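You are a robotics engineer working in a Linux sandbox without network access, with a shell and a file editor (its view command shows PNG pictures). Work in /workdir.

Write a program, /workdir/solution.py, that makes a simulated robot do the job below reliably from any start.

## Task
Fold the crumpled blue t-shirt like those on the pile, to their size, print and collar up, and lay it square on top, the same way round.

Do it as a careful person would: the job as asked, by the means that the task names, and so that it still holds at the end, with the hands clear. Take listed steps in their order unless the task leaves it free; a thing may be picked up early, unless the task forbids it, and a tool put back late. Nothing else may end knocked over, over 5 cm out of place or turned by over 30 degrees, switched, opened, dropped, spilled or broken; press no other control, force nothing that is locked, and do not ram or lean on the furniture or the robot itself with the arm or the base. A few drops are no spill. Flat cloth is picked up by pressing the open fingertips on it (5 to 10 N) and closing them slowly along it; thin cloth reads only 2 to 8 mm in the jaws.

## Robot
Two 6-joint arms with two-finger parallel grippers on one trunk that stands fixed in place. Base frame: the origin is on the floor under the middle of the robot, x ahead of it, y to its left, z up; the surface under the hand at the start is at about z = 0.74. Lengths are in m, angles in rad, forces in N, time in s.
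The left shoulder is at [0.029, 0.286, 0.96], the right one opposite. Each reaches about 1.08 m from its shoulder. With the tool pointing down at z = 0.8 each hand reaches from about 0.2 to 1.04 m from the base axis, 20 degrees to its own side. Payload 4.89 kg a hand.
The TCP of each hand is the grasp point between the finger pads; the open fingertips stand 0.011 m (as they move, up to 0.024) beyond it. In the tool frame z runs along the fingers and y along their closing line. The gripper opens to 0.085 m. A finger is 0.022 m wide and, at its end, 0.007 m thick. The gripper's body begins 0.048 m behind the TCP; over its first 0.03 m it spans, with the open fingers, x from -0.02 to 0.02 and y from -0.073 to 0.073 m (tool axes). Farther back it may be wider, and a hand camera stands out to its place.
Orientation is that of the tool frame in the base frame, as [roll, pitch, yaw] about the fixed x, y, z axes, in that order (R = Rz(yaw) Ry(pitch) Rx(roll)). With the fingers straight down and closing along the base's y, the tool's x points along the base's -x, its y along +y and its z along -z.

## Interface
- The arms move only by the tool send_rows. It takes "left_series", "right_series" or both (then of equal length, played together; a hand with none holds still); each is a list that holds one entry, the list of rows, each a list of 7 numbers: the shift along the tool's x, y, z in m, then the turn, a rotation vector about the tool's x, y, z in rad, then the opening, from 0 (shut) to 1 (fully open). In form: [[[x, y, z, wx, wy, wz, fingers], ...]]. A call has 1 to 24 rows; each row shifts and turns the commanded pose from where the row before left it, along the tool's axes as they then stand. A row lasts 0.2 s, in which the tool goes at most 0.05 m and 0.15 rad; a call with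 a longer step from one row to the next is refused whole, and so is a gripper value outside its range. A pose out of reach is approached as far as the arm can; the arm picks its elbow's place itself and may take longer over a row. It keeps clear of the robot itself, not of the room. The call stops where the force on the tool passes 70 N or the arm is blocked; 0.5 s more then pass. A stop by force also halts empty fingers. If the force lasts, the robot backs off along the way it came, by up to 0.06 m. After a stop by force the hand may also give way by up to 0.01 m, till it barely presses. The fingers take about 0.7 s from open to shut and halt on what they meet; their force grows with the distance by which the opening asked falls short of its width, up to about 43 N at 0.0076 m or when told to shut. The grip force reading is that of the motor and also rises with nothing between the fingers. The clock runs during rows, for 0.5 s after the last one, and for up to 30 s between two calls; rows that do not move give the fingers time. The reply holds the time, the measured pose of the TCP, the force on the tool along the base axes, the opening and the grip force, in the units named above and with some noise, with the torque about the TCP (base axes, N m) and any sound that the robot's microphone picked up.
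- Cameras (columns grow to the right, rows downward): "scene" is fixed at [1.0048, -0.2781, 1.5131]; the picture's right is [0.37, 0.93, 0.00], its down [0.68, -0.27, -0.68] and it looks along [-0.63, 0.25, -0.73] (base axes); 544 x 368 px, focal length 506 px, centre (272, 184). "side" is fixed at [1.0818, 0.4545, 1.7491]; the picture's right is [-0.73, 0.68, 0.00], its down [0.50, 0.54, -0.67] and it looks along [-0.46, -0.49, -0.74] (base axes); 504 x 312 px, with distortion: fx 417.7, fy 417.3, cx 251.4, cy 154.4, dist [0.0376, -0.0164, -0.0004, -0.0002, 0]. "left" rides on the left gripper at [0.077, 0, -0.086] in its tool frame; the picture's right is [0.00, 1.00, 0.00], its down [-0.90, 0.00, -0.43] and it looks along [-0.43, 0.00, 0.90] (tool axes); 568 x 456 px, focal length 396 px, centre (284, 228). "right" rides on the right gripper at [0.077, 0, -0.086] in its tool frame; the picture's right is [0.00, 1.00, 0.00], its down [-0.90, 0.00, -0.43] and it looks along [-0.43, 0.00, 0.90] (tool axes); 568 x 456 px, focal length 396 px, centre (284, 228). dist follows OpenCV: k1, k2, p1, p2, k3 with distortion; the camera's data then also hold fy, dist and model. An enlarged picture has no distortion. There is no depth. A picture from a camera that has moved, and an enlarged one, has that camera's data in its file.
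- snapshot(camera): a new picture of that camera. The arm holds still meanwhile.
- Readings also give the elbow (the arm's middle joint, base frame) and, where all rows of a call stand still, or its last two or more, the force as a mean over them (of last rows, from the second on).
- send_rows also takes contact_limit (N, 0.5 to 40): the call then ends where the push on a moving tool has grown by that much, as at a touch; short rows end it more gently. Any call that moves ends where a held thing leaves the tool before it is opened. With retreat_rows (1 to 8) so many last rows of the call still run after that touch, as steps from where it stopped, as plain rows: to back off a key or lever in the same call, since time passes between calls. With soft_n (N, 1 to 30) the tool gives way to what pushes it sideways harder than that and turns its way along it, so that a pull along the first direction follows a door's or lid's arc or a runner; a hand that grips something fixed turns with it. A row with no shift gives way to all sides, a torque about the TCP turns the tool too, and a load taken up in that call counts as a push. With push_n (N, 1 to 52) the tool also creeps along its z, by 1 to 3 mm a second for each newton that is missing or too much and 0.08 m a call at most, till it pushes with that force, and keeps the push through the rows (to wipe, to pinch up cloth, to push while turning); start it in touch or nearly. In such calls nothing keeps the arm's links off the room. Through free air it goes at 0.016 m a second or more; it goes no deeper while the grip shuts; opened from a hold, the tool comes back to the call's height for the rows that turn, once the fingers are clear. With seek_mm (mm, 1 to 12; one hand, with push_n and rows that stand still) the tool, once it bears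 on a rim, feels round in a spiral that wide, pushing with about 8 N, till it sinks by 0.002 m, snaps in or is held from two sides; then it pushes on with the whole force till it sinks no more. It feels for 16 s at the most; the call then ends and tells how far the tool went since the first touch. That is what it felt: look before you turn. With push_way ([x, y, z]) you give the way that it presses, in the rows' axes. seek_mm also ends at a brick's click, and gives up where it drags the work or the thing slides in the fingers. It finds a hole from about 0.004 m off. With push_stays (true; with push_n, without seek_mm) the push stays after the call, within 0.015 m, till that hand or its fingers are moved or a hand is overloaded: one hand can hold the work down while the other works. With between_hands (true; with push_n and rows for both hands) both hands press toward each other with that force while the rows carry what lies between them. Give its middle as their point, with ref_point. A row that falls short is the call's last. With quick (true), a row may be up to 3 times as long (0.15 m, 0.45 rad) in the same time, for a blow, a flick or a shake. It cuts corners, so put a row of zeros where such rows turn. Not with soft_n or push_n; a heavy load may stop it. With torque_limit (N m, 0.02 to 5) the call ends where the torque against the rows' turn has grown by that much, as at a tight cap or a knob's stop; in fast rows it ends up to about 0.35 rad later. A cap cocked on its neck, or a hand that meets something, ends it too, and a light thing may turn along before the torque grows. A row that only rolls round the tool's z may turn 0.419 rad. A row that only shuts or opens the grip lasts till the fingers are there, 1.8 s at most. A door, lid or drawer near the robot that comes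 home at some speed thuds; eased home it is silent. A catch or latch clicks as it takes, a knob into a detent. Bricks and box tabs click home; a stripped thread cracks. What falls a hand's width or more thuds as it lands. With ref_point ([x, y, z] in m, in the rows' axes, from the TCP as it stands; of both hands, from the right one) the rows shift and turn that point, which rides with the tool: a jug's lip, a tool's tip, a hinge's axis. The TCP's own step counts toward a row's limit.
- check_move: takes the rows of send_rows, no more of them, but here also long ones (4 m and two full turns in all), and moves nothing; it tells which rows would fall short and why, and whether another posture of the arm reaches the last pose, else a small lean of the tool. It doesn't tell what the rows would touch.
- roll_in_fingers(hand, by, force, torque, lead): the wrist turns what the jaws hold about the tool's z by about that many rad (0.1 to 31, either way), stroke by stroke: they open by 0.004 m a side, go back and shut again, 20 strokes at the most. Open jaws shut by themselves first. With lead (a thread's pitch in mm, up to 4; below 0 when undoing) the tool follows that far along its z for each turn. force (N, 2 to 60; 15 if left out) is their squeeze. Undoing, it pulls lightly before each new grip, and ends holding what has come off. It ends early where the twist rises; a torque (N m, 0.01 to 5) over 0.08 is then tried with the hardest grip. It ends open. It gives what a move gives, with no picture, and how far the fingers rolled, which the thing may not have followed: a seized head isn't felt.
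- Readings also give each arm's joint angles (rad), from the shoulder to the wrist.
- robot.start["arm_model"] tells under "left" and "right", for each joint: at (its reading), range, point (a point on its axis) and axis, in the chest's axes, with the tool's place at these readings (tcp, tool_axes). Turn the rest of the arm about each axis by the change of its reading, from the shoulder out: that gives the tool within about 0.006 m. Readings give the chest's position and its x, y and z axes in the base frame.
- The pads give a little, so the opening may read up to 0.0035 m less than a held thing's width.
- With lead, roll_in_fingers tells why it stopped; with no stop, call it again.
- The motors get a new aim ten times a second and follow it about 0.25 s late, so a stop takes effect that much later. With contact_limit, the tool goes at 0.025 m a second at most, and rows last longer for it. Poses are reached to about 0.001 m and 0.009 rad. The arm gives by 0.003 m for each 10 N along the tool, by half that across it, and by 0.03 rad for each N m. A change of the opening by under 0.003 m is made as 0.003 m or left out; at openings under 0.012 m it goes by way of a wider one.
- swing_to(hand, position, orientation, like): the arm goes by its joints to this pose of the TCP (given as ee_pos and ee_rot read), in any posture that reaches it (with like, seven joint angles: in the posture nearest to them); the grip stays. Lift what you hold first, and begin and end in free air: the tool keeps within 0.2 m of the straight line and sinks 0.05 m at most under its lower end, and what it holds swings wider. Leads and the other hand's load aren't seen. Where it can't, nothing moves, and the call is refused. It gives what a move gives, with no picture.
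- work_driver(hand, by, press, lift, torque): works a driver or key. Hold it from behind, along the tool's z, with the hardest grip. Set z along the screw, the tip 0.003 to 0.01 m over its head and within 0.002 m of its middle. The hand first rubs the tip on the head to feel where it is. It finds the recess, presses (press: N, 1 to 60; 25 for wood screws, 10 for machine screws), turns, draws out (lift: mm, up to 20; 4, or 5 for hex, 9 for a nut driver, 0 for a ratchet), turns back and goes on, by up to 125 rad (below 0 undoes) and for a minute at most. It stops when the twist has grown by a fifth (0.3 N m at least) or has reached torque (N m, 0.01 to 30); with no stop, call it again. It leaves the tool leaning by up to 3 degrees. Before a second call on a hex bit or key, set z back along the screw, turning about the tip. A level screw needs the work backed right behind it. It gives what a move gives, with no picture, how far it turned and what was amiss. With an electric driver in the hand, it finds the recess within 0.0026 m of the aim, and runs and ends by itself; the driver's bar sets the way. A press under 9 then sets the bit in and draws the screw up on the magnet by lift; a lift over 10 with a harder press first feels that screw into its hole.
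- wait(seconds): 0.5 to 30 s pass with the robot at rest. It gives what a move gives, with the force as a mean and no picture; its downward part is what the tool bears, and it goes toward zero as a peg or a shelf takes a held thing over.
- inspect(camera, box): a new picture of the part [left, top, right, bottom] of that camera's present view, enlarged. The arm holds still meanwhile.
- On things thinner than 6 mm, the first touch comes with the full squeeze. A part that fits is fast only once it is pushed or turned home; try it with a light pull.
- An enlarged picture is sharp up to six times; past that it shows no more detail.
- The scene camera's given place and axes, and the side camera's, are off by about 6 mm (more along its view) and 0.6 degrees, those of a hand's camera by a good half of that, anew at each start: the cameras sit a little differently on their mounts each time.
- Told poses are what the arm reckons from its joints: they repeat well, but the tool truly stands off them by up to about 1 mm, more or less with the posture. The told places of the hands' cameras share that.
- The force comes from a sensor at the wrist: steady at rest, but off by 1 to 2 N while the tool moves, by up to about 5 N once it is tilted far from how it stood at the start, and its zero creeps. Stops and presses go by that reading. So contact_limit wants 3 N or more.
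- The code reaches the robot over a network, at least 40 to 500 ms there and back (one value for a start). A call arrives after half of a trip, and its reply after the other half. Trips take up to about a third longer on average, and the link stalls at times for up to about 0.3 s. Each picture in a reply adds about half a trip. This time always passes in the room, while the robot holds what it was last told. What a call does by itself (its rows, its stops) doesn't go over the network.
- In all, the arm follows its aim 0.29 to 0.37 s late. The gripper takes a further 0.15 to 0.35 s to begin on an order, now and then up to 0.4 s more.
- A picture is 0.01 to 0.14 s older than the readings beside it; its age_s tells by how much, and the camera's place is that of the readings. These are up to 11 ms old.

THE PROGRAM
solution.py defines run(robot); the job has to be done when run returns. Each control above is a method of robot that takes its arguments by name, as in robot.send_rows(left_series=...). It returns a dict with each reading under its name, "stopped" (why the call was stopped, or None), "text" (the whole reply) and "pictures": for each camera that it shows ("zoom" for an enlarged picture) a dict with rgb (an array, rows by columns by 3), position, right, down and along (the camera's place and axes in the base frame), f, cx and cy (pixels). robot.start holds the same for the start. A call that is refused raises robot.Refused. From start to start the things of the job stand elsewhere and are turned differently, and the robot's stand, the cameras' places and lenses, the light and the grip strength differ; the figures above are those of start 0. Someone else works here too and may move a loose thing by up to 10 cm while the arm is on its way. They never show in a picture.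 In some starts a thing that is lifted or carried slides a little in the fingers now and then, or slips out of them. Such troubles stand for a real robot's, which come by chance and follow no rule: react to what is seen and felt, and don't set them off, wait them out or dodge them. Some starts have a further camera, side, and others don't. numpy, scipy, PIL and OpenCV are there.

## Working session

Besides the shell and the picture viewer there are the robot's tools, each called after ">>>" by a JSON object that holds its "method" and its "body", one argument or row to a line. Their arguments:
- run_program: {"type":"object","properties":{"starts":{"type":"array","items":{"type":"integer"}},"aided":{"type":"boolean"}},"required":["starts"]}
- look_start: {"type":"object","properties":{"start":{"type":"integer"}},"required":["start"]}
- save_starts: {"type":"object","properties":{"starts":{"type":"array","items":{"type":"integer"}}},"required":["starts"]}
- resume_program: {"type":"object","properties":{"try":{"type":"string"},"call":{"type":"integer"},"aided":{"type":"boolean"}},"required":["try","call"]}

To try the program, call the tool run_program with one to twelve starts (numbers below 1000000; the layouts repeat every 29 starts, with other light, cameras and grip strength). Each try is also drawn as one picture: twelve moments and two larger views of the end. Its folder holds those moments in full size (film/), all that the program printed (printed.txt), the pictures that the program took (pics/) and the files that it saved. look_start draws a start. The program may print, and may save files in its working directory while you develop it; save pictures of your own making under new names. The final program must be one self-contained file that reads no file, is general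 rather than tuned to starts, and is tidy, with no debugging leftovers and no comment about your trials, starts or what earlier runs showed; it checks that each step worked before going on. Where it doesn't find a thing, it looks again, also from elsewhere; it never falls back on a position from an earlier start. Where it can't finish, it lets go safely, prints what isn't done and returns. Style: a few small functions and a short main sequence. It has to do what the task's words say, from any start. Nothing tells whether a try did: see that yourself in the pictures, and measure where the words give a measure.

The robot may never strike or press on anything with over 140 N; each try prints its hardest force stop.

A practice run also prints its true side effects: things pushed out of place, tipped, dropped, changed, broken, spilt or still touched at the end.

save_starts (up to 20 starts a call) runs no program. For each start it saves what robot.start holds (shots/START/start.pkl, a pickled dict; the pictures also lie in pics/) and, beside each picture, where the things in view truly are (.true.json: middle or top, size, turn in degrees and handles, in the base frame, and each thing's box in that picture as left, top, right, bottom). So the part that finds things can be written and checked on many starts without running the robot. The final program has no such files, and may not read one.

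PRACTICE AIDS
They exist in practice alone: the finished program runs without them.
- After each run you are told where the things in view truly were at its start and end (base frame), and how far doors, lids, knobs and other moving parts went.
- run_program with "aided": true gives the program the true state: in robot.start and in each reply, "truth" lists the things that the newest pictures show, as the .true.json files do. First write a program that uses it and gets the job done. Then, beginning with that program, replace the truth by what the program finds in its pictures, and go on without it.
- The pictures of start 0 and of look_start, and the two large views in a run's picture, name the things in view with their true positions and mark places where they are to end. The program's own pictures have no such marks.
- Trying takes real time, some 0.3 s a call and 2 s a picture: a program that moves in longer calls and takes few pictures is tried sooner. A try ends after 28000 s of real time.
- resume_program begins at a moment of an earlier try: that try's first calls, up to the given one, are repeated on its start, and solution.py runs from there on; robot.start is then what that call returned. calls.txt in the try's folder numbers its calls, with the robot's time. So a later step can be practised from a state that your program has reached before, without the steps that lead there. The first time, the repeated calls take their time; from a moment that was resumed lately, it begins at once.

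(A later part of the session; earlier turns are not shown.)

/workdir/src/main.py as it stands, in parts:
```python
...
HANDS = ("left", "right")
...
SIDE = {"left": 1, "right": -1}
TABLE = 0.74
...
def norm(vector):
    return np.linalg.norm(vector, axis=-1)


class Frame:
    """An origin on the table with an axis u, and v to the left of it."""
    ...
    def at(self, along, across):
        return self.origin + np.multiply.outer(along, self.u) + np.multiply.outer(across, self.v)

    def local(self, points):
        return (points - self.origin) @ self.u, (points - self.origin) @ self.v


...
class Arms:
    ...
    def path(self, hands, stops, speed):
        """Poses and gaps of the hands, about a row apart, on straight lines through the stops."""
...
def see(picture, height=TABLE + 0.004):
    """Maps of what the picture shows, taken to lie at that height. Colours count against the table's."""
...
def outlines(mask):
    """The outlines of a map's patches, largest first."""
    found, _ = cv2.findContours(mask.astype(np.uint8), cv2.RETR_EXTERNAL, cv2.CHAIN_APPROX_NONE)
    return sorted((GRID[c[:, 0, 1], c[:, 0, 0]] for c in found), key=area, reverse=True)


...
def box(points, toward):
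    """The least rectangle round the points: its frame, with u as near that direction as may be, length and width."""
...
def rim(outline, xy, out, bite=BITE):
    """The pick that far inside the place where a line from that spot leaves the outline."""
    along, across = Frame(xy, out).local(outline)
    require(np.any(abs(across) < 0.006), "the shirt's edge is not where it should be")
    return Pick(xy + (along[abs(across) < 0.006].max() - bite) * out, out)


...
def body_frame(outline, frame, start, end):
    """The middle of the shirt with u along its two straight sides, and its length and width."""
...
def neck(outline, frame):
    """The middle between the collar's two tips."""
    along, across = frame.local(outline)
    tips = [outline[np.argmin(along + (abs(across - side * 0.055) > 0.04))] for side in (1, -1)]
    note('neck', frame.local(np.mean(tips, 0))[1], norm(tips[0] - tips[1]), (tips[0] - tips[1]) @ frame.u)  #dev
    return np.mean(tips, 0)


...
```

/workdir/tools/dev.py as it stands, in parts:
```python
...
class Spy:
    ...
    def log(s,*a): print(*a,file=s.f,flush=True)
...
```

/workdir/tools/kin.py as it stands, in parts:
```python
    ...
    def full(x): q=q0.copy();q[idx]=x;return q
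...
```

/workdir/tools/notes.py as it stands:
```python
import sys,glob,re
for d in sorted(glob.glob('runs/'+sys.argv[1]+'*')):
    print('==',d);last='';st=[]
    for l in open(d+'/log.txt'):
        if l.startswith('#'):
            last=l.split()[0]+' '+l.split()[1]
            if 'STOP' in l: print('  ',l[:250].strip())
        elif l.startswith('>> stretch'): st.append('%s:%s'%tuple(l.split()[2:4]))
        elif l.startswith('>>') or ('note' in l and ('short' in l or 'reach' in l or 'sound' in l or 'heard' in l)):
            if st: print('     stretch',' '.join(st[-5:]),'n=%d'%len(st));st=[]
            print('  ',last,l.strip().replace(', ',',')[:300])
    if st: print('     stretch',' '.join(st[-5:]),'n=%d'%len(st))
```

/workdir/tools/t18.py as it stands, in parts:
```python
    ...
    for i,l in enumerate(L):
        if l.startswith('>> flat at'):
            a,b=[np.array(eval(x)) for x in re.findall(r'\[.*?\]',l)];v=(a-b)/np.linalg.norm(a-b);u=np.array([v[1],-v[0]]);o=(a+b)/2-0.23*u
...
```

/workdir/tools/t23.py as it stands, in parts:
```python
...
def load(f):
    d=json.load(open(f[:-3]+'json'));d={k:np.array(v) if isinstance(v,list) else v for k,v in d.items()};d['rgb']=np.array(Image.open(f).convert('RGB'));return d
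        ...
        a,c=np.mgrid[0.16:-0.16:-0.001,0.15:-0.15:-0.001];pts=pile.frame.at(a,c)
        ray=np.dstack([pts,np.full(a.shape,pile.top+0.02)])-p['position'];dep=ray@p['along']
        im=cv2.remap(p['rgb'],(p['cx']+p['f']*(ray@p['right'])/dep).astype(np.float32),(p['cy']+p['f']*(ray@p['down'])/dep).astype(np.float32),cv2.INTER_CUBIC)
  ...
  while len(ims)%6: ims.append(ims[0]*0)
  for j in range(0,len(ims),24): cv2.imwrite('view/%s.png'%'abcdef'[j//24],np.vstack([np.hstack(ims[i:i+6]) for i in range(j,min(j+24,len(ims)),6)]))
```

View /workdir/view/a.png

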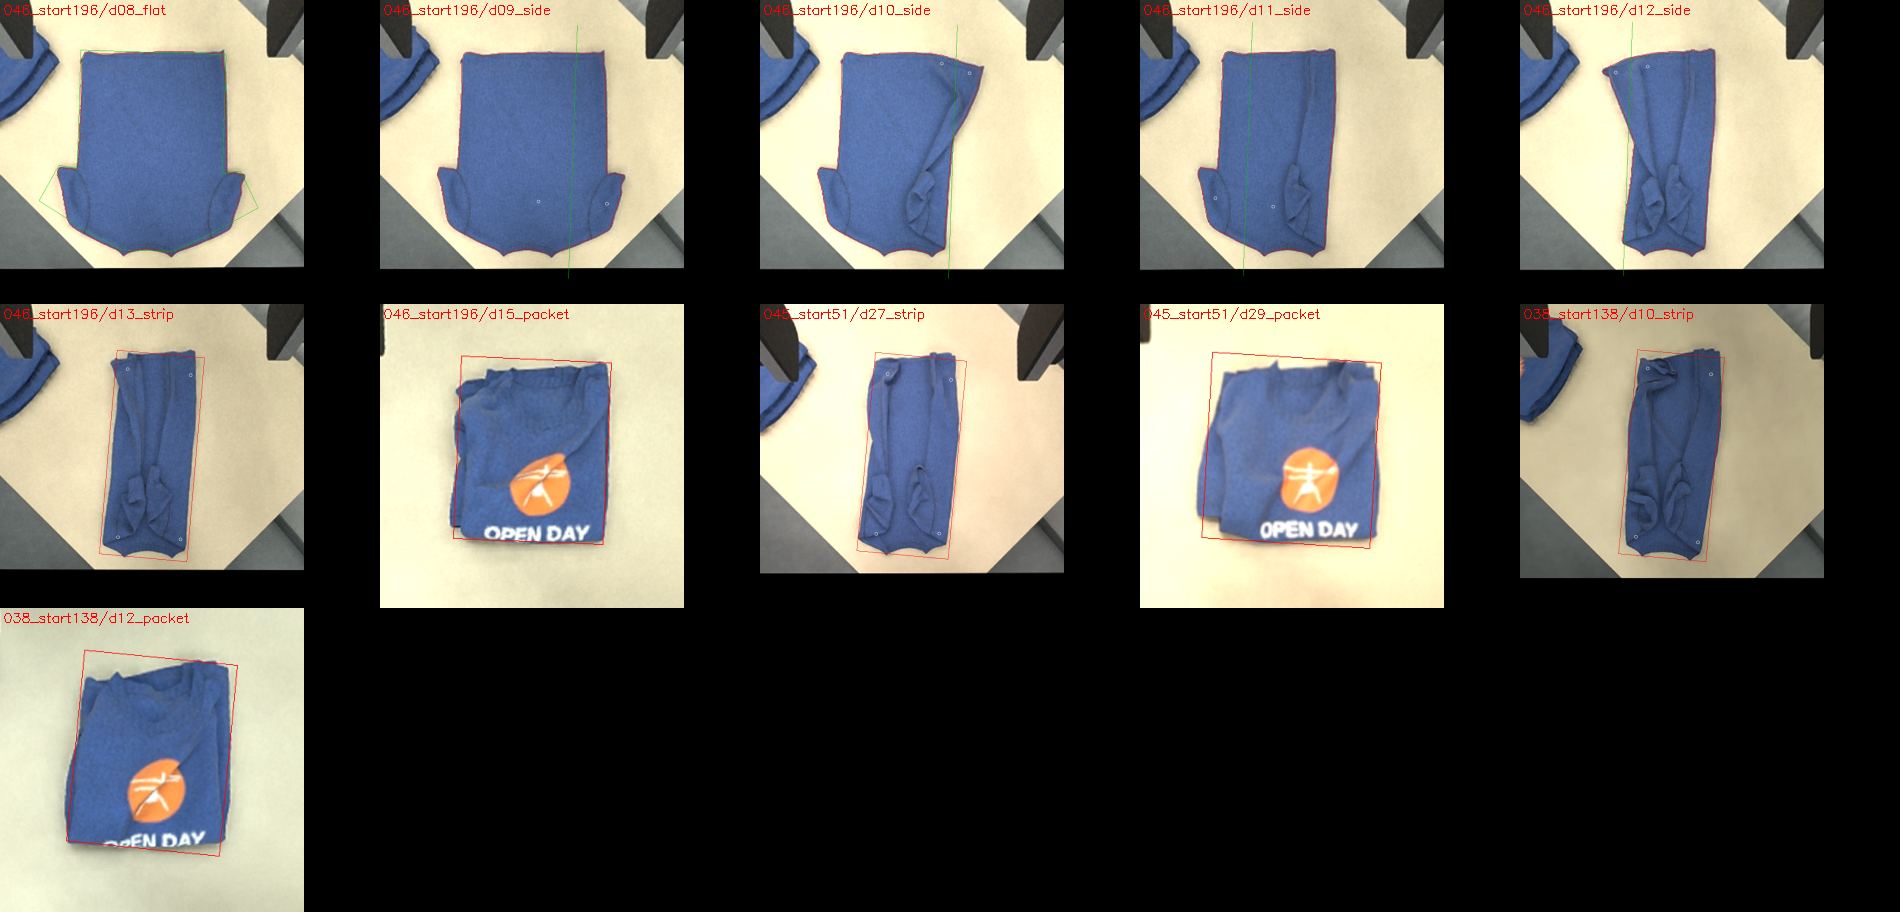

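```bash
cd /workdir && cat > tools/t27.py <<'E'
import sys;A=sys.argv[1:]
exec(open('tools/t23.py').read().split("if __name__")[0])
rows=[]
for d in sorted(sum((glob.glob(f'runs/{b}_*') for b in A),[])):
    pics=sorted(p for p in glob.glob(d+'/pics/*.png') if not os.path.basename(p).startswith('000'))
    k=-1;cur=None
    for l in open(d+'/log.txt'):
        if re.match(r'#\d+ .* snapshot',l): k+=1
        if l.startswith('>> strip'):
            view=see(load(pics[k]));o=[x for x in outlines(view.cloth)[:2] if np.ptp(x[:,0])>0.4][0]
            strip,length,width=body_frame(o,box(o,np.array([1,0]))[0],-0.18,0.08)
            al,ac=strip.local(o)
            def mid(a,b):
                m=(al>a)&(al<b);return (ac[m&(ac>0)].mean()+ac[m&(ac<0)].mean())/2, ac[m&(ac>0)].mean()-ac[m&(ac<0)].mean()
            cur=[d[5:],'L%d'%(int(d.split('start')[1])%29),'hem %.3f w %.3f'%mid(0.13,0.21),'mid %.3f w %.3f'%mid(-0.04,0.04),'sh %.3f w %.3f'%mid(-0.19,-0.12),'neck %.3f'%strip.local(neck(o,strip))[1]];g=None
        if cur and l.startswith('>> gaps') and not g: g=l[8:].strip();cur.append(g)
        if 'SETBACK' in l: cur=None
        if cur and l.startswith('>> neat'):
            t=l.split('] ',1)[1].split();rows.append((float(t[1]),*cur,t[0],t[2],t[3],t[4]));cur=None
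for r in sorted(rows): print(*r)
E
python tools/t27.py 037 038 044 045 046
```

```text
0.667 038_start138 L22 hem -0.001 w 0.195 mid 0.001 w 0.208 sh 0.001 w 0.186 neck -0.008 [1.1, 2.2] 0.858 43.06 [-0.05, -0.011]
0.672 046_start196 L22 hem 0.006 w 0.185 mid 0.000 w 0.186 sh 0.000 w 0.190 neck -0.010 [2.0, 3.6] 0.868 41.26 [-0.047, -0.015]
0.724 044_start152 L7 hem 0.006 w 0.214 mid 0.000 w 0.208 sh 0.001 w 0.212 neck -0.004 [2.3, 2.9] 0.812 40.72 [-0.04, -0.013]
0.772 045_start99 L12 hem 0.007 w 0.179 mid 0.000 w 0.188 sh 0.000 w 0.188 neck 0.002 [1.5, 4.1] 0.824 46.68 [-0.047, 0.0]
0.8 044_start153 L8 hem 0.005 w 0.176 mid 0.001 w 0.192 sh -0.000 w 0.196 neck -0.006 [3.2, 3.6] 0.905 52.48 [-0.041, 0.0]
0.801 045_start51 L22 hem 0.003 w 0.187 mid -0.000 w 0.201 sh 0.000 w 0.201 neck -0.007 [2.1, 7.1] 0.908 46.04 [-0.05, -0.002]
0.803 038_start102 L15 hem 0.001 w 0.191 mid -0.000 w 0.201 sh 0.001 w 0.194 neck -0.002 [2.5, 3.6] 0.839 51.14 [-0.035, -0.001]
0.805 037_start84 L26 hem 0.001 w 0.197 mid -0.000 w 0.199 sh 0.001 w 0.198 neck 0.003 [1.9, 6.4] 0.905 47.92 [-0.038, -0.003]
0.805 037_start88 L1 hem 0.001 w 0.210 mid 0.000 w 0.202 sh 0.001 w 0.194 neck -0.002 [3.5, 3.2] 0.859 54.5 [-0.03, 0.011]
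0.807 038_start124 L8 hem 0.009 w 0.187 mid -0.000 w 0.202 sh 0.001 w 0.192 neck -0.002 [3.2, 4.3] 0.877 52.98 [-0.021, 0.002]
0.808 044_start154 L9 hem 0.005 w 0.185 mid -0.001 w 0.193 sh 0.002 w 0.194 neck -0.003 [2.4, 4.3] 0.925 50.74 [-0.044, 0.006]
0.809 044_start156 L11 hem -0.001 w 0.196 mid -0.000 w 0.205 sh -0.000 w 0.212 neck 0.000 [7.2, 4.0] 0.843 43.46 [-0.03, 0.009]
0.811 038_start130 L14 hem -0.005 w 0.192 mid -0.000 w 0.194 sh 0.001 w 0.184 neck 0.002 [3.5, 2.4] 0.898 52.32 [-0.042, -0.0]
0.811 045_start188 L14 hem -0.001 w 0.193 mid 0.000 w 0.202 sh 0.001 w 0.197 neck 0.000 [1.9, 6.1] 0.927 48.6 [-0.036, -0.003]
0.812 037_start83 L25 hem -0.000 w 0.195 mid -0.000 w 0.192 sh 0.001 w 0.187 neck -0.001 [2.7, 3.9] 0.918 51.08 [-0.036, -0.009]
0.813 045_start182 L8 hem 0.001 w 0.185 mid 0.000 w 0.194 sh 0.001 w 0.196 neck 0.007 [3.2, 2.9] 0.908 53.82 [-0.035, 0.007]
0.814 044_start149 L4 hem -0.005 w 0.164 mid 0.000 w 0.194 sh -0.001 w 0.205 neck -0.003 [2.9, 2.9] 0.863 50.48 [-0.032, 0.013]
0.818 044_start148 L3 hem 0.007 w 0.193 mid -0.001 w 0.198 sh 0.001 w 0.196 neck -0.005 [3.2, 3.5] 0.912 52.12 [-0.036, -0.001]
0.819 045_start119 L3 hem 0.005 w 0.179 mid -0.000 w 0.198 sh 0.001 w 0.200 neck 0.003 [2.0, 2.4] 0.9 51.64 [-0.04, 0.003]
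0.819 045_start51 L22 hem 0.013 w 0.201 mid -0.002 w 0.201 sh 0.002 w 0.203 neck -0.007 [2.3, 3.9] 0.858 42.7 [-0.039, -0.026]
0.82 045_start105 L18 hem 0.001 w 0.204 mid -0.000 w 0.204 sh 0.000 w 0.202 neck 0.005 [3.2, 3.2] 0.919 52.1 [-0.029, -0.001]
0.831 037_start78 L20 hem 0.003 w 0.194 mid 0.000 w 0.196 sh 0.001 w 0.191 neck -0.000 [4.8, 3.6] 0.869 51.06 [-0.028, 0.006]
0.832 038_start117 L1 hem -0.007 w 0.181 mid 0.000 w 0.187 sh -0.001 w 0.184 neck 0.003 [2.8, 2.8] 0.884 56.14 [-0.035, 0.008]
0.834 037_start81 L23 hem -0.001 w 0.204 mid 0.000 w 0.199 sh 0.001 w 0.192 neck 0.001 [1.9, 2.4] 0.889 49.16 [-0.037, -0.003]
0.834 045_start122 L6 hem -0.005 w 0.162 mid 0.000 w 0.196 sh 0.000 w 0.199 neck -0.004 [2.3, 4.3] 0.892 54.72 [-0.034, 0.005]
0.835 037_start87 L0 hem 0.000 w 0.194 mid -0.001 w 0.198 sh 0.001 w 0.192 neck -0.002 [2.9, 4.0] 0.909 52.56 [-0.034, 0.002]
0.836 044_start155 L10 hem 0.001 w 0.201 mid 0.000 w 0.198 sh 0.000 w 0.199 neck -0.004 [2.5, 3.5] 0.946 51.1 [-0.048, -0.0]
0.839 045_start94 L7 hem -0.002 w 0.194 mid 0.000 w 0.198 sh 0.002 w 0.194 neck -0.007 [2.4, 4.0] 0.934 53.14 [-0.039, 0.003]
0.848 044_start151 L6 hem -0.004 w 0.209 mid 0.001 w 0.213 sh 0.001 w 0.208 neck 0.001 [3.5, 5.9] 0.913 47.08 [-0.038, 0.024]
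0.85 046_start167 L22 hem 0.003 w 0.194 mid 0.001 w 0.213 sh 0.001 w 0.204 neck -0.001 [2.4, 4.0] 0.853 48.52 [-0.037, 0.012]
0.853 038_start95 L8 hem -0.001 w 0.184 mid 0.000 w 0.198 sh 0.001 w 0.194 neck 0.001 [6.5, 4.6] 0.907 56.74 [-0.03, 0.006]
0.854 038_start92 L5 hem 0.000 w 0.198 mid 0.000 w 0.203 sh 0.001 w 0.197 neck 0.005 [2.9, 2.4] 0.917 53.86 [-0.027, 0.007]
0.856 038_start90 L3 hem 0.004 w 0.196 mid -0.001 w 0.203 sh 0.001 w 0.198 neck 0.000 [2.0, 2.4] 0.909 51.56 [-0.047, -0.003]
0.862 045_start98 L11 hem 0.003 w 0.206 mid -0.000 w 0.202 sh 0.001 w 0.195 neck 0.007 [4.7, 3.1] 0.923 52.74 [-0.03, 0.001]
0.864 046_start180 L6 hem -0.004 w 0.176 mid 0.000 w 0.187 sh -0.000 w 0.191 neck 0.001 [1.5, 2.2] 0.913 52.9 [-0.032, 0.007]
0.865 044_start150 L5 hem 0.004 w 0.192 mid -0.000 w 0.205 sh -0.000 w 0.214 neck 0.002 [3.1, 2.9] 0.901 52.66 [-0.035, -0.002]
0.87 044_start147 L2 hem -0.001 w 0.183 mid 0.001 w 0.198 sh -0.000 w 0.192 neck 0.004 [4.4, 6.0] 0.931 51.88 [-0.039, 0.001]
0.87 044_start148 L3 hem 0.006 w 0.186 mid 0.000 w 0.198 sh 0.001 w 0.201 neck -0.001 [2.4, 2.4] 0.882 51.86 [-0.048, -0.001]
0.873 044_start149 L4 hem -0.004 w 0.202 mid -0.001 w 0.211 sh -0.001 w 0.203 neck 0.002 [2.0, 2.4] 0.913 56.28 [-0.05, -0.003]
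0.875 037_start85 L27 hem -0.001 w 0.205 mid 0.000 w 0.197 sh 0.001 w 0.183 neck 0.003 [3.6, 2.7] 0.906 52.02 [-0.038, -0.0]
0.875 038_start146 L1 hem 0.002 w 0.207 mid -0.001 w 0.218 sh 0.002 w 0.206 neck -0.000 [2.5, 3.6] 0.864 54.22 [-0.042, 0.002]
0.875 044_start151 L6 hem 0.003 w 0.171 mid 0.000 w 0.201 sh -0.001 w 0.209 neck 0.003 [2.4, 3.3] 0.912 50.26 [-0.039, 0.007]
0.876 046_start113 L26 hem -0.010 w 0.149 mid 0.001 w 0.187 sh -0.001 w 0.185 neck 0.002 [3.6, 3.6] 0.882 61.58 [-0.03, 0.006]
0.878 045_start91 L4 hem -0.000 w 0.185 mid 0.000 w 0.195 sh 0.000 w 0.203 neck -0.007 [2.3, 3.4] 0.913 52.68 [-0.036, 0.003]
0.882 046_start225 L22 hem 0.004 w 0.177 mid 0.000 w 0.198 sh 0.001 w 0.200 neck -0.008 [3.3, 6.4] 0.871 51.52 [-0.037, -0.003]
0.884 038_start93 L6 hem 0.000 w 0.173 mid -0.000 w 0.207 sh 0.001 w 0.198 neck -0.003 [2.3, 2.0] 0.851 54.7 [-0.045, -0.001]
0.885 044_start156 L11 hem 0.003 w 0.204 mid 0.000 w 0.206 sh 0.000 w 0.211 neck 0.005 [2.9, 2.9] 0.916 54.4 [-0.044, 0.007]
0.888 037_start89 L2 hem -0.003 w 0.195 mid 0.000 w 0.197 sh 0.001 w 0.193 neck -0.001 [2.8, 3.2] 0.925 52.88 [-0.038, 0.001]
0.889 044_start153 L8 hem 0.002 w 0.169 mid -0.001 w 0.193 sh 0.000 w 0.201 neck 0.002 [2.3, 3.2] 0.903 57.3 [-0.037, 0.008]
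0.894 045_start99 L12 hem -0.000 w 0.200 mid 0.000 w 0.201 sh 0.000 w 0.203 neck 0.000 [2.0, 4.3] 0.937 54.16 [-0.038, 0.005]
0.895 037_start86 L28 hem 0.002 w 0.196 mid 0.000 w 0.200 sh 0.001 w 0.197 neck 0.009 [2.3, 2.3] 0.908 52.7 [-0.038, 0.002]
0.899 044_start150 L5 hem 0.002 w 0.200 mid -0.000 w 0.206 sh 0.001 w 0.211 neck 0.006 [1.9, 2.4] 0.943 55.66 [-0.042, 0.004]
0.899 045_start175 L1 hem 0.003 w 0.199 mid -0.000 w 0.204 sh 0.001 w 0.200 neck -0.001 [2.5, 3.6] 0.88 59.32 [-0.035, 0.003]
0.899 045_start98 L11 hem -0.002 w 0.200 mid 0.000 w 0.195 sh 0.000 w 0.191 neck -0.003 [3.1, 4.7] 0.925 53.48 [-0.034, 0.001]
0.902 037_start82 L24 hem -0.003 w 0.203 mid 0.000 w 0.195 sh 0.000 w 0.188 neck -0.003 [2.9, 4.4] 0.887 51.76 [-0.038, 0.003]
0.904 044_start147 L2 hem -0.005 w 0.160 mid 0.001 w 0.192 sh -0.001 w 0.201 neck 0.001 [3.2, 3.2] 0.895 54.5 [-0.035, 0.003]
0.909 037_start79 L21 hem -0.003 w 0.190 mid -0.000 w 0.192 sh 0.000 w 0.186 neck 0.004 [3.6, 2.7] 0.92 57.92 [-0.037, -0.001]
0.909 044_start151 L6 hem -0.000 w 0.165 mid 0.001 w 0.198 sh 0.000 w 0.213 neck 0.000 [2.9, 3.3] 0.888 53.32 [-0.047, 0.009]
0.909 044_start154 L9 hem -0.005 w 0.189 mid 0.000 w 0.197 sh -0.000 w 0.203 neck 0.004 [2.4, 6.4] 0.892 56.8 [-0.046, 0.003]
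0.911 044_start155 L10 hem -0.003 w 0.171 mid 0.000 w 0.199 sh 0.000 w 0.201 neck 0.001 [2.5, 11.2] 0.902 56.26 [-0.041, 0.005]
0.916 044_start159 L14 hem -0.003 w 0.189 mid 0.000 w 0.201 sh 0.001 w 0.204 neck 0.002 [2.1, 3.9] 0.909 55.18 [-0.041, 0.003]
0.918 044_start153 L8 hem 0.000 w 0.183 mid -0.000 w 0.196 sh 0.001 w 0.208 neck 0.002 [2.0, 3.6] 0.886 56.34 [-0.046, 0.006]
```

```bash
cd /workdir && cat > tools/t28.py <<'E'
import sys;A=sys.argv[1:]
exec(open('tools/t23.py').read().split("if __name__")[0])
rows=[]
for d in sorted(sum((glob.glob(f'runs/{b}_*') for b in A),[])):
    pics=sorted(p for p in glob.glob(d+'/pics/*.png') if not os.path.basename(p).startswith('000'))
    k=-1;cur=None
    for l in open(d+'/log.txt'):
        if re.match(r'#\d+ .* snapshot',l): k+=1
        if l.startswith('>> strip'):
            view=see(load(pics[k]));o=[x for x in outlines(view.cloth)[:2] if np.ptp(x[:,0])>0.4][0]
            strip,length,width=body_frame(o,box(o,np.array([1,0]))[0],-0.18,0.08)
            al,ac=strip.local(o)
            m=(al>0.13)&(al<0.21);hem=(ac[m&(ac>0)].mean()+ac[m&(ac<0)].mean())/2
            collar=Frame(neck(o,strip),strip.u)
            picks={h: rim(o, collar.at(0.06, SIDE[h] * 0.074), -strip.u, 0.032) for h in HANDS}
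            da=strip.local(picks['left'].xy)[0]-strip.local(picks['right'].xy)[0]
            hs=al[(abs(ac-0.07)<0.015)&(al>0)].max()-al[(abs(ac+0.07)<0.015)&(al>0)].max()
            cur=dict(name=d[5:],hem=hem,neck=strip.local(collar.origin)[1],da=da,hs=hs);g=None
        if cur and l.startswith('>> gaps') and not g: g=eval(l[8:]);cur['gl'],cur['gr']=g
        if 'SETBACK' in l: cur=None
        if cur and l.startswith('>> neat'):
            t=l.split('] ',1)[1].split();cur.update(fill=float(t[0]),round=float(t[1]),area=float(t[2]),lv=float(t[4][:-1]));rows.append(cur);cur=None
K=['hem','neck','da','hs','gl','gr','fill','round','area','lv']
X=np.array([[r[k] for k in K] for r in rows]);np.set_printoptions(precision=2,suppress=True,linewidth=150)
print(K);print(np.corrcoef(X.T));print(X.mean(0)*1000,X.std(0)*1000)
for r in sorted(rows,key=lambda r:r['da']): print(r['name'],*['%s %.3f'%(k,r[k]) for k in ('da','hs','neck','hem','round','fill')],r['area'])
E
python tools/t28.py 037 038 044 045 046
```

```text
['hem', 'neck', 'da', 'hs', 'gl', 'gr', 'fill', 'round', 'area', 'lv']
[[ 1.   -0.24 -0.11  0.32 -0.13 -0.08 -0.21 -0.33 -0.46 -0.45]
 [-0.24  1.    0.33  0.28  0.18 -0.13  0.29  0.46  0.44  0.39]
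 [-0.11  0.33  1.    0.53 -0.01  0.06  0.16  0.26  0.2   0.33]
 [ 0.32  0.28  0.53  1.    0.02  0.2   0.12  0.2  -0.07  0.17]
 [-0.13  0.18 -0.01  0.02  1.    0.07 -0.02  0.1   0.09  0.28]
 [-0.08 -0.13  0.06  0.2   0.07  1.    0.09  0.1  -0.05  0.07]
 [-0.21  0.29  0.16  0.12 -0.02  0.09  1.    0.41  0.4   0.18]
 [-0.33  0.46  0.26  0.2   0.1   0.1   0.41  1.    0.73  0.42]
 [-0.46  0.44  0.2  -0.07  0.09 -0.05  0.4   0.73  1.    0.45]
 [-0.45  0.39  0.33  0.17  0.28  0.07  0.18  0.42  0.45  1.  ]]
[    0.6     -0.19    -3.15   -11.73  2809.68  3769.35   895.58   846.56 52076.77     1.81] [   4.03    3.99    4.77   12.26 1028.26 1506.5    28.67   51.93 4092.64    7.01]
045_start51 da -0.017 hs -0.023 neck -0.007 hem 0.013 round 0.819 fill 0.858 42.7
044_start152 da -0.012 hs -0.028 neck -0.004 hem 0.006 round 0.724 fill 0.812 40.72
045_start105 da -0.011 hs -0.003 neck 0.005 hem 0.001 round 0.820 fill 0.919 52.1
045_start94 da -0.011 hs -0.022 neck -0.007 hem -0.002 round 0.839 fill 0.934 53.14
045_start122 da -0.010 hs -0.024 neck -0.004 hem -0.005 round 0.834 fill 0.892 54.72
038_start124 da -0.010 hs -0.021 neck -0.002 hem 0.009 round 0.807 fill 0.877 52.98
038_start102 da -0.009 hs -0.016 neck -0.002 hem 0.001 round 0.803 fill 0.839 51.14
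044_start149 da -0.009 hs -0.024 neck -0.003 hem -0.005 round 0.814 fill 0.863 50.48
044_start151 da -0.008 hs -0.005 neck 0.003 hem 0.003 round 0.875 fill 0.912 50.26
037_start87 da -0.008 hs -0.020 neck -0.002 hem 0.000 round 0.835 fill 0.909 52.56
044_start148 da -0.007 hs -0.011 neck -0.001 hem 0.006 round 0.870 fill 0.882 51.86
045_start98 da -0.007 hs -0.010 neck -0.003 hem -0.002 round 0.899 fill 0.925 53.48
046_start196 da -0.007 hs -0.017 neck -0.010 hem 0.006 round 0.672 fill 0.868 41.26
045_start119 da -0.006 hs -0.020 neck 0.003 hem 0.005 round 0.819 fill 0.900 51.64
044_start153 da -0.006 hs -0.018 neck 0.002 hem 0.000 round 0.918 fill 0.886 56.34
037_start83 da -0.006 hs -0.020 neck -0.001 hem -0.000 round 0.812 fill 0.918 51.08
044_start147 da -0.006 hs -0.015 neck 0.001 hem -0.005 round 0.904 fill 0.895 54.5
044_start150 da -0.006 hs -0.008 neck 0.002 hem 0.004 round 0.865 fill 0.901 52.66
037_start78 da -0.006 hs -0.010 neck -0.000 hem 0.003 round 0.831 fill 0.869 51.06
037_start81 da -0.006 hs -0.014 neck 0.001 hem -0.001 round 0.834 fill 0.889 49.16
038_start130 da -0.006 hs -0.018 neck 0.002 hem -0.005 round 0.811 fill 0.898 52.32
038_start95 da -0.005 hs -0.015 neck 0.001 hem -0.001 round 0.853 fill 0.907 56.74
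046_start180 da -0.005 hs -0.015 neck 0.001 hem -0.004 round 0.864 fill 0.913 52.9
045_start175 da -0.005 hs -0.009 neck -0.001 hem 0.003 round 0.899 fill 0.880 59.32
046_start113 da -0.005 hs -0.060 neck 0.002 hem -0.010 round 0.876 fill 0.882 61.58
038_start90 da -0.005 hs -0.007 neck 0.000 hem 0.004 round 0.856 fill 0.909 51.56
045_start188 da -0.005 hs -0.017 neck 0.000 hem -0.001 round 0.811 fill 0.927 48.6
045_start91 da -0.004 hs -0.024 neck -0.007 hem -0.000 round 0.878 fill 0.913 52.68
037_start82 da -0.004 hs -0.014 neck -0.003 hem -0.003 round 0.902 fill 0.887 51.76
044_start154 da -0.004 hs -0.010 neck 0.004 hem -0.005 round 0.909 fill 0.892 56.8
044_start156 da -0.003 hs -0.008 neck 0.005 hem 0.003 round 0.885 fill 0.916 54.4
037_start89 da -0.003 hs -0.018 neck -0.001 hem -0.003 round 0.888 fill 0.925 52.88
044_start155 da -0.003 hs -0.016 neck -0.004 hem 0.001 round 0.836 fill 0.946 51.1
037_start88 da -0.003 hs -0.001 neck -0.002 hem 0.001 round 0.805 fill 0.859 54.5
044_start156 da -0.003 hs -0.010 neck 0.000 hem -0.001 round 0.809 fill 0.843 43.46
045_start99 da -0.003 hs -0.005 neck 0.000 hem -0.000 round 0.894 fill 0.937 54.16
038_start117 da -0.002 hs -0.020 neck 0.003 hem -0.007 round 0.832 fill 0.884 56.14
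044_start148 da -0.002 hs -0.014 neck -0.005 hem 0.007 round 0.818 fill 0.912 52.12
044_start155 da -0.001 hs -0.004 neck 0.001 hem -0.003 round 0.911 fill 0.902 56.26
037_start84 da -0.001 hs -0.007 neck 0.003 hem 0.001 round 0.805 fill 0.905 47.92
038_start138 da -0.001 hs -0.034 neck -0.008 hem -0.001 round 0.667 fill 0.858 43.06
045_start182 da -0.001 hs -0.018 neck 0.007 hem 0.001 round 0.813 fill 0.908 53.82
044_start153 da -0.001 hs -0.003 neck -0.006 hem 0.005 round 0.800 fill 0.905 52.48
037_start79 da -0.001 hs -0.011 neck 0.004 hem -0.003 round 0.909 fill 0.920 57.92
037_start85 da -0.000 hs -0.011 neck 0.003 hem -0.001 round 0.875 fill 0.906 52.02
046_start225 da -0.000 hs 0.002 neck -0.008 hem 0.004 round 0.882 fill 0.871 51.52
044_start151 da 0.001 hs -0.008 neck 0.001 hem -0.004 round 0.848 fill 0.913 47.08
044_start153 da 0.001 hs -0.017 neck 0.002 hem 0.002 round 0.889 fill 0.903 57.3
045_start51 da 0.002 hs 0.004 neck -0.007 hem 0.003 round 0.801 fill 0.908 46.04
044_start147 da 0.002 hs 0.001 neck 0.004 hem -0.001 round 0.870 fill 0.931 51.88
046_start167 da 0.002 hs -0.002 neck -0.001 hem 0.003 round 0.850 fill 0.853 48.52
037_start86 da 0.002 hs -0.004 neck 0.009 hem 0.002 round 0.895 fill 0.908 52.7
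044_start154 da 0.002 hs -0.006 neck -0.003 hem 0.005 round 0.808 fill 0.925 50.74
038_start92 da 0.002 hs -0.012 neck 0.005 hem 0.000 round 0.854 fill 0.917 53.86
038_start93 da 0.002 hs -0.022 neck -0.003 hem 0.000 round 0.884 fill 0.851 54.7
044_start149 da 0.003 hs -0.017 neck 0.002 hem -0.004 round 0.873 fill 0.913 56.28
038_start146 da 0.003 hs -0.014 neck -0.000 hem 0.002 round 0.875 fill 0.864 54.22
044_start150 da 0.004 hs 0.015 neck 0.006 hem 0.002 round 0.899 fill 0.943 55.66
045_start99 da 0.005 hs 0.028 neck 0.002 hem 0.007 round 0.772 fill 0.824 46.68
045_start98 da 0.005 hs 0.006 neck 0.007 hem 0.003 round 0.862 fill 0.923 52.74
044_start151 da 0.006 hs 0.014 neck 0.000 hem -0.000 round 0.909 fill 0.888 53.32
044_start159 da 0.007 hs 0.002 neck 0.002 hem -0.003 round 0.916 fill 0.909 55.18
```

```bash
cd /workdir && cat > tools/t29.py <<'E'
import sys;A=sys.argv[1:]
exec(open('tools/t23.py').read().split("if __name__")[0])
def ortho(p,frame,z,a0,a1,w):
    a,c=np.mgrid[a0:a1:-0.001,w:-w:-0.001];pts=frame.at(a,c)
    ray=np.dstack([pts,np.full(a.shape,z)])-p['position'];dep=ray@p['along']
    im=cv2.remap(p['rgb'],(p['cx']+p['f']*(ray@p['right'])/dep).astype(np.float32),(p['cy']+p['f']*(ray@p['down'])/dep).astype(np.float32),cv2.INTER_CUBIC)
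    return np.clip((im[...,::-1]/np.percentile(im,90))**0.7*220,0,255).astype(np.uint8).copy()
ims=[]
for d in sorted(sum((glob.glob(f'runs/{b}_*') for b in A),[])):
    pics=sorted(p for p in glob.glob(d+'/pics/*.png') if not os.path.basename(p).startswith('000'))
    k=-1;cur=None
    for l in open(d+'/log.txt'):
        if re.match(r'#\d+ .* snapshot',l): k+=1
        if l.startswith('>> flat at'):
            a,b=[np.array(eval(x)) for x in re.findall(r'\[.*?\]',l)];v=(a-b)/np.linalg.norm(a-b);u=np.array([v[1],-v[0]]);F=Frame((a+b)/2-0.23*u,u)
        if l.startswith('>> strip'):
            im=ortho(load(pics[k]),F,TABLE+0.004,0.27,-0.27,0.135)
            for x in (35,235): cv2.line(im,(x,0),(x,540),(0,200,0),1)
            cv2.line(im,(0,40),(270,40),(0,200,0),1)
            cv2.putText(im,d[5:].replace('start',''),(3,14),0,0.5,(0,0,255),1);ims.append(im)
while len(ims)%7: ims.append(ims[0]*0)
for j in range(0,len(ims),14): cv2.imwrite('view/%s.png'%'abcdef'[j//14],np.vstack([np.hstack(ims[i:i+7]) for i in range(j,min(j+14,len(ims)),7)]))
E
python tools/t29.py 045 046
```

```text
(no output)
```

View /workdir/view/a.png

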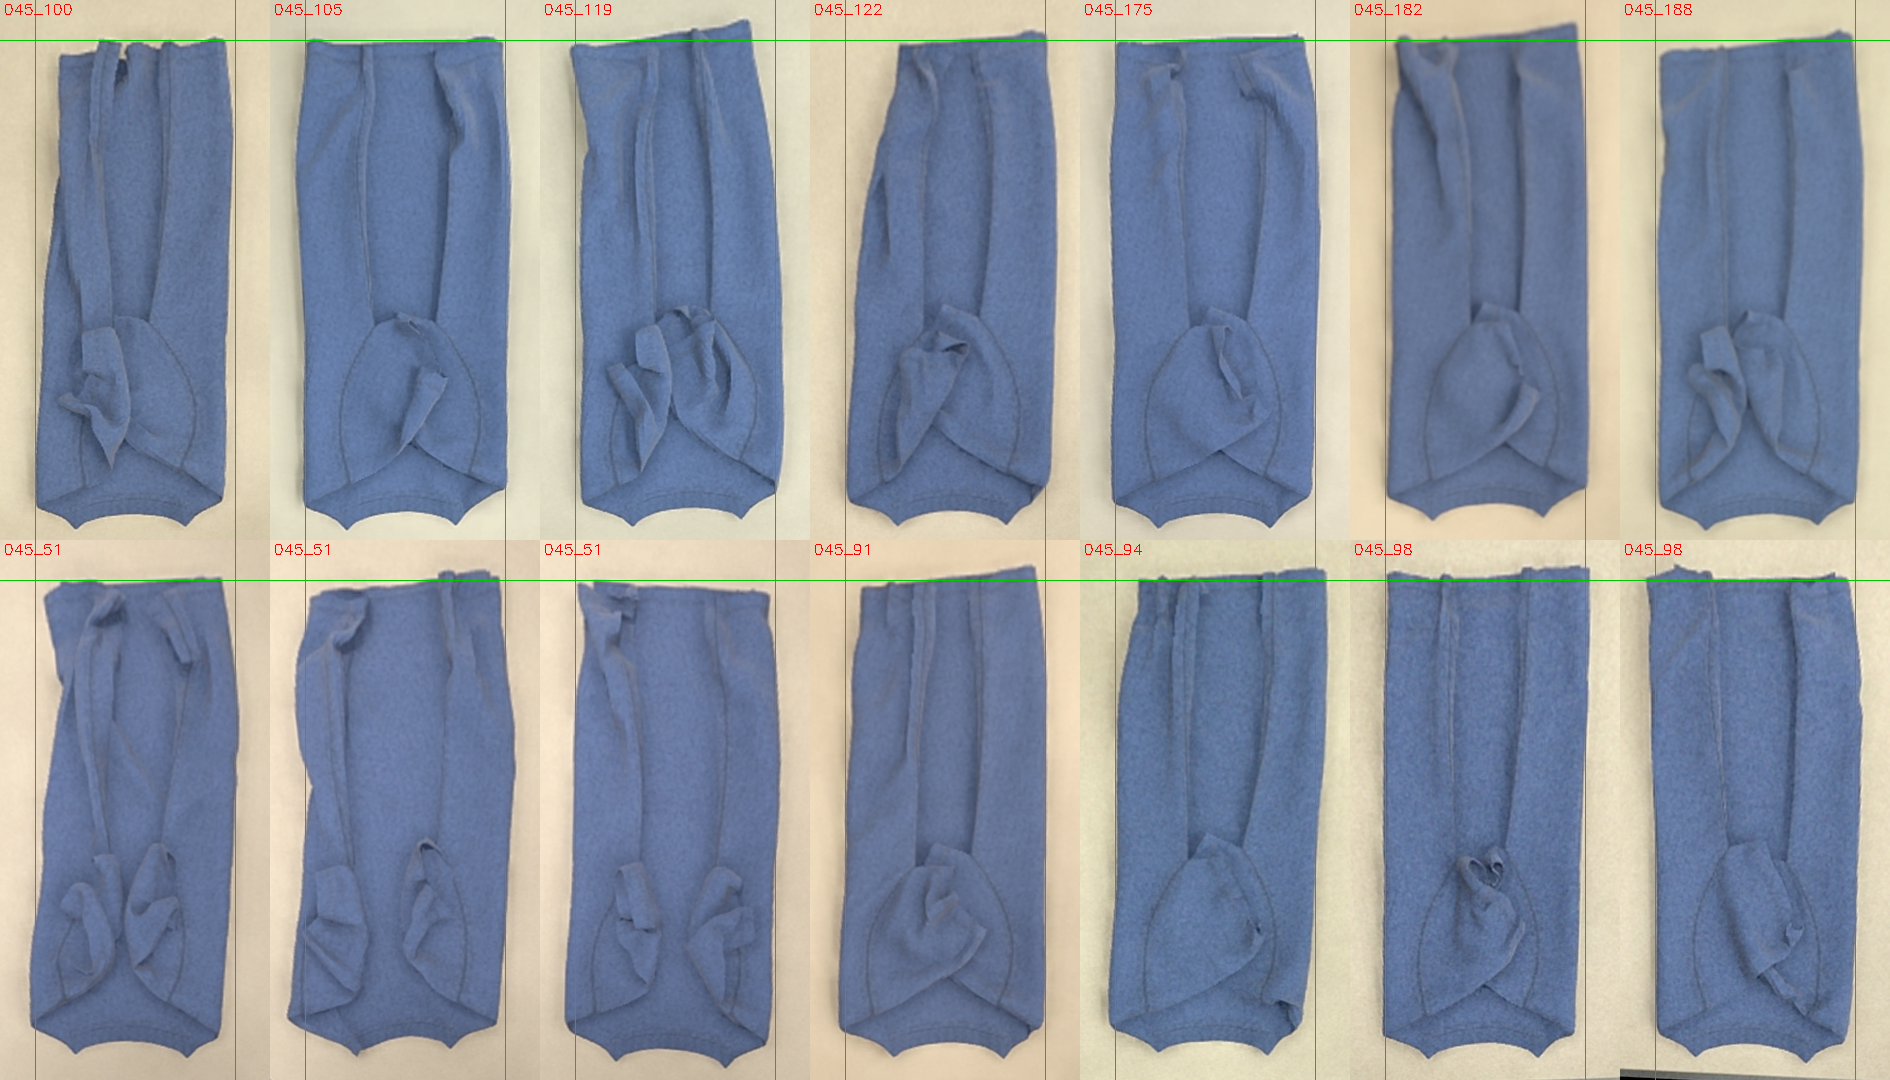

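```bash
cd /workdir; ls; ls runs | tail -8; wc -l src/main.py; cat tools/build.py; cat tools/ed.py; cat tools/brief.sh
```

```text
pics
runs
shots
solution.py
src
start0
tools
view
045_start98
045_start99
046_start113
046_start167
046_start180
046_start196
046_start225
046_start254
1030 src/main.py
import sys,re
src=open('/workdir/src/main.py').read()
if 'final' in sys.argv:
    src=''.join(l for l in src.splitlines(True) if '#dev' not in l)
else:
    src+='\n'+open('/workdir/tools/dev.py').read()
    for f in sys.argv[1:]: src+='\n'+open(f).read()
open('/workdir/solution.py','w').write(src)
compile(src,'solution.py','exec')
import re
P='/workdir/src/main.py'
S={'s':open(P).read()}
def rep(a,b,n=1):
    assert S['s'].count(a)>=1,a
    assert n==0 or S['s'].count(a)==n,(a,S['s'].count(a))
    S['s']=S['s'].replace(a,b)
def fn(name,new):
    """replace a top-level function (with its decorator)"""
    m=re.search(r'^(@\w+\n)?def '+name+r'\(.*?(?=^\S(?!.*#dev)|\Z)',S['s'],re.S|re.M) if False else None
    L=S['s'].split('\n');i=next(k for k,l in enumerate(L) if l.startswith('def '+name+'('))
    j=i+1
    while j<len(L) and (not L[j] or L[j][0]==' '): j+=1
    while not L[j-1]: j-=1
    if L[i-1].startswith('@'): i-=1
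    if not new.strip(): j+=2
    L[i:j]=new.strip('\n').split('\n') if new.strip() else [];S['s']='\n'.join(L)
def save(): open(P,'w').write(S['s']);compile(S['s'],P,'exec')
python tools/notes.py $1 | grep -v 'gaps\|stretch\|hem?\|cuffs\|neck\|body\|aim\|flat at\|>> pile' | sed 's/t=None >> //; s/t=[0-9.]* >> //' | cut -c1-200 | awk '/^==/{printf "\n%s",$0;next}{gsub(/^ +/,"");printf " | %s",$0}END{print ""}'
```

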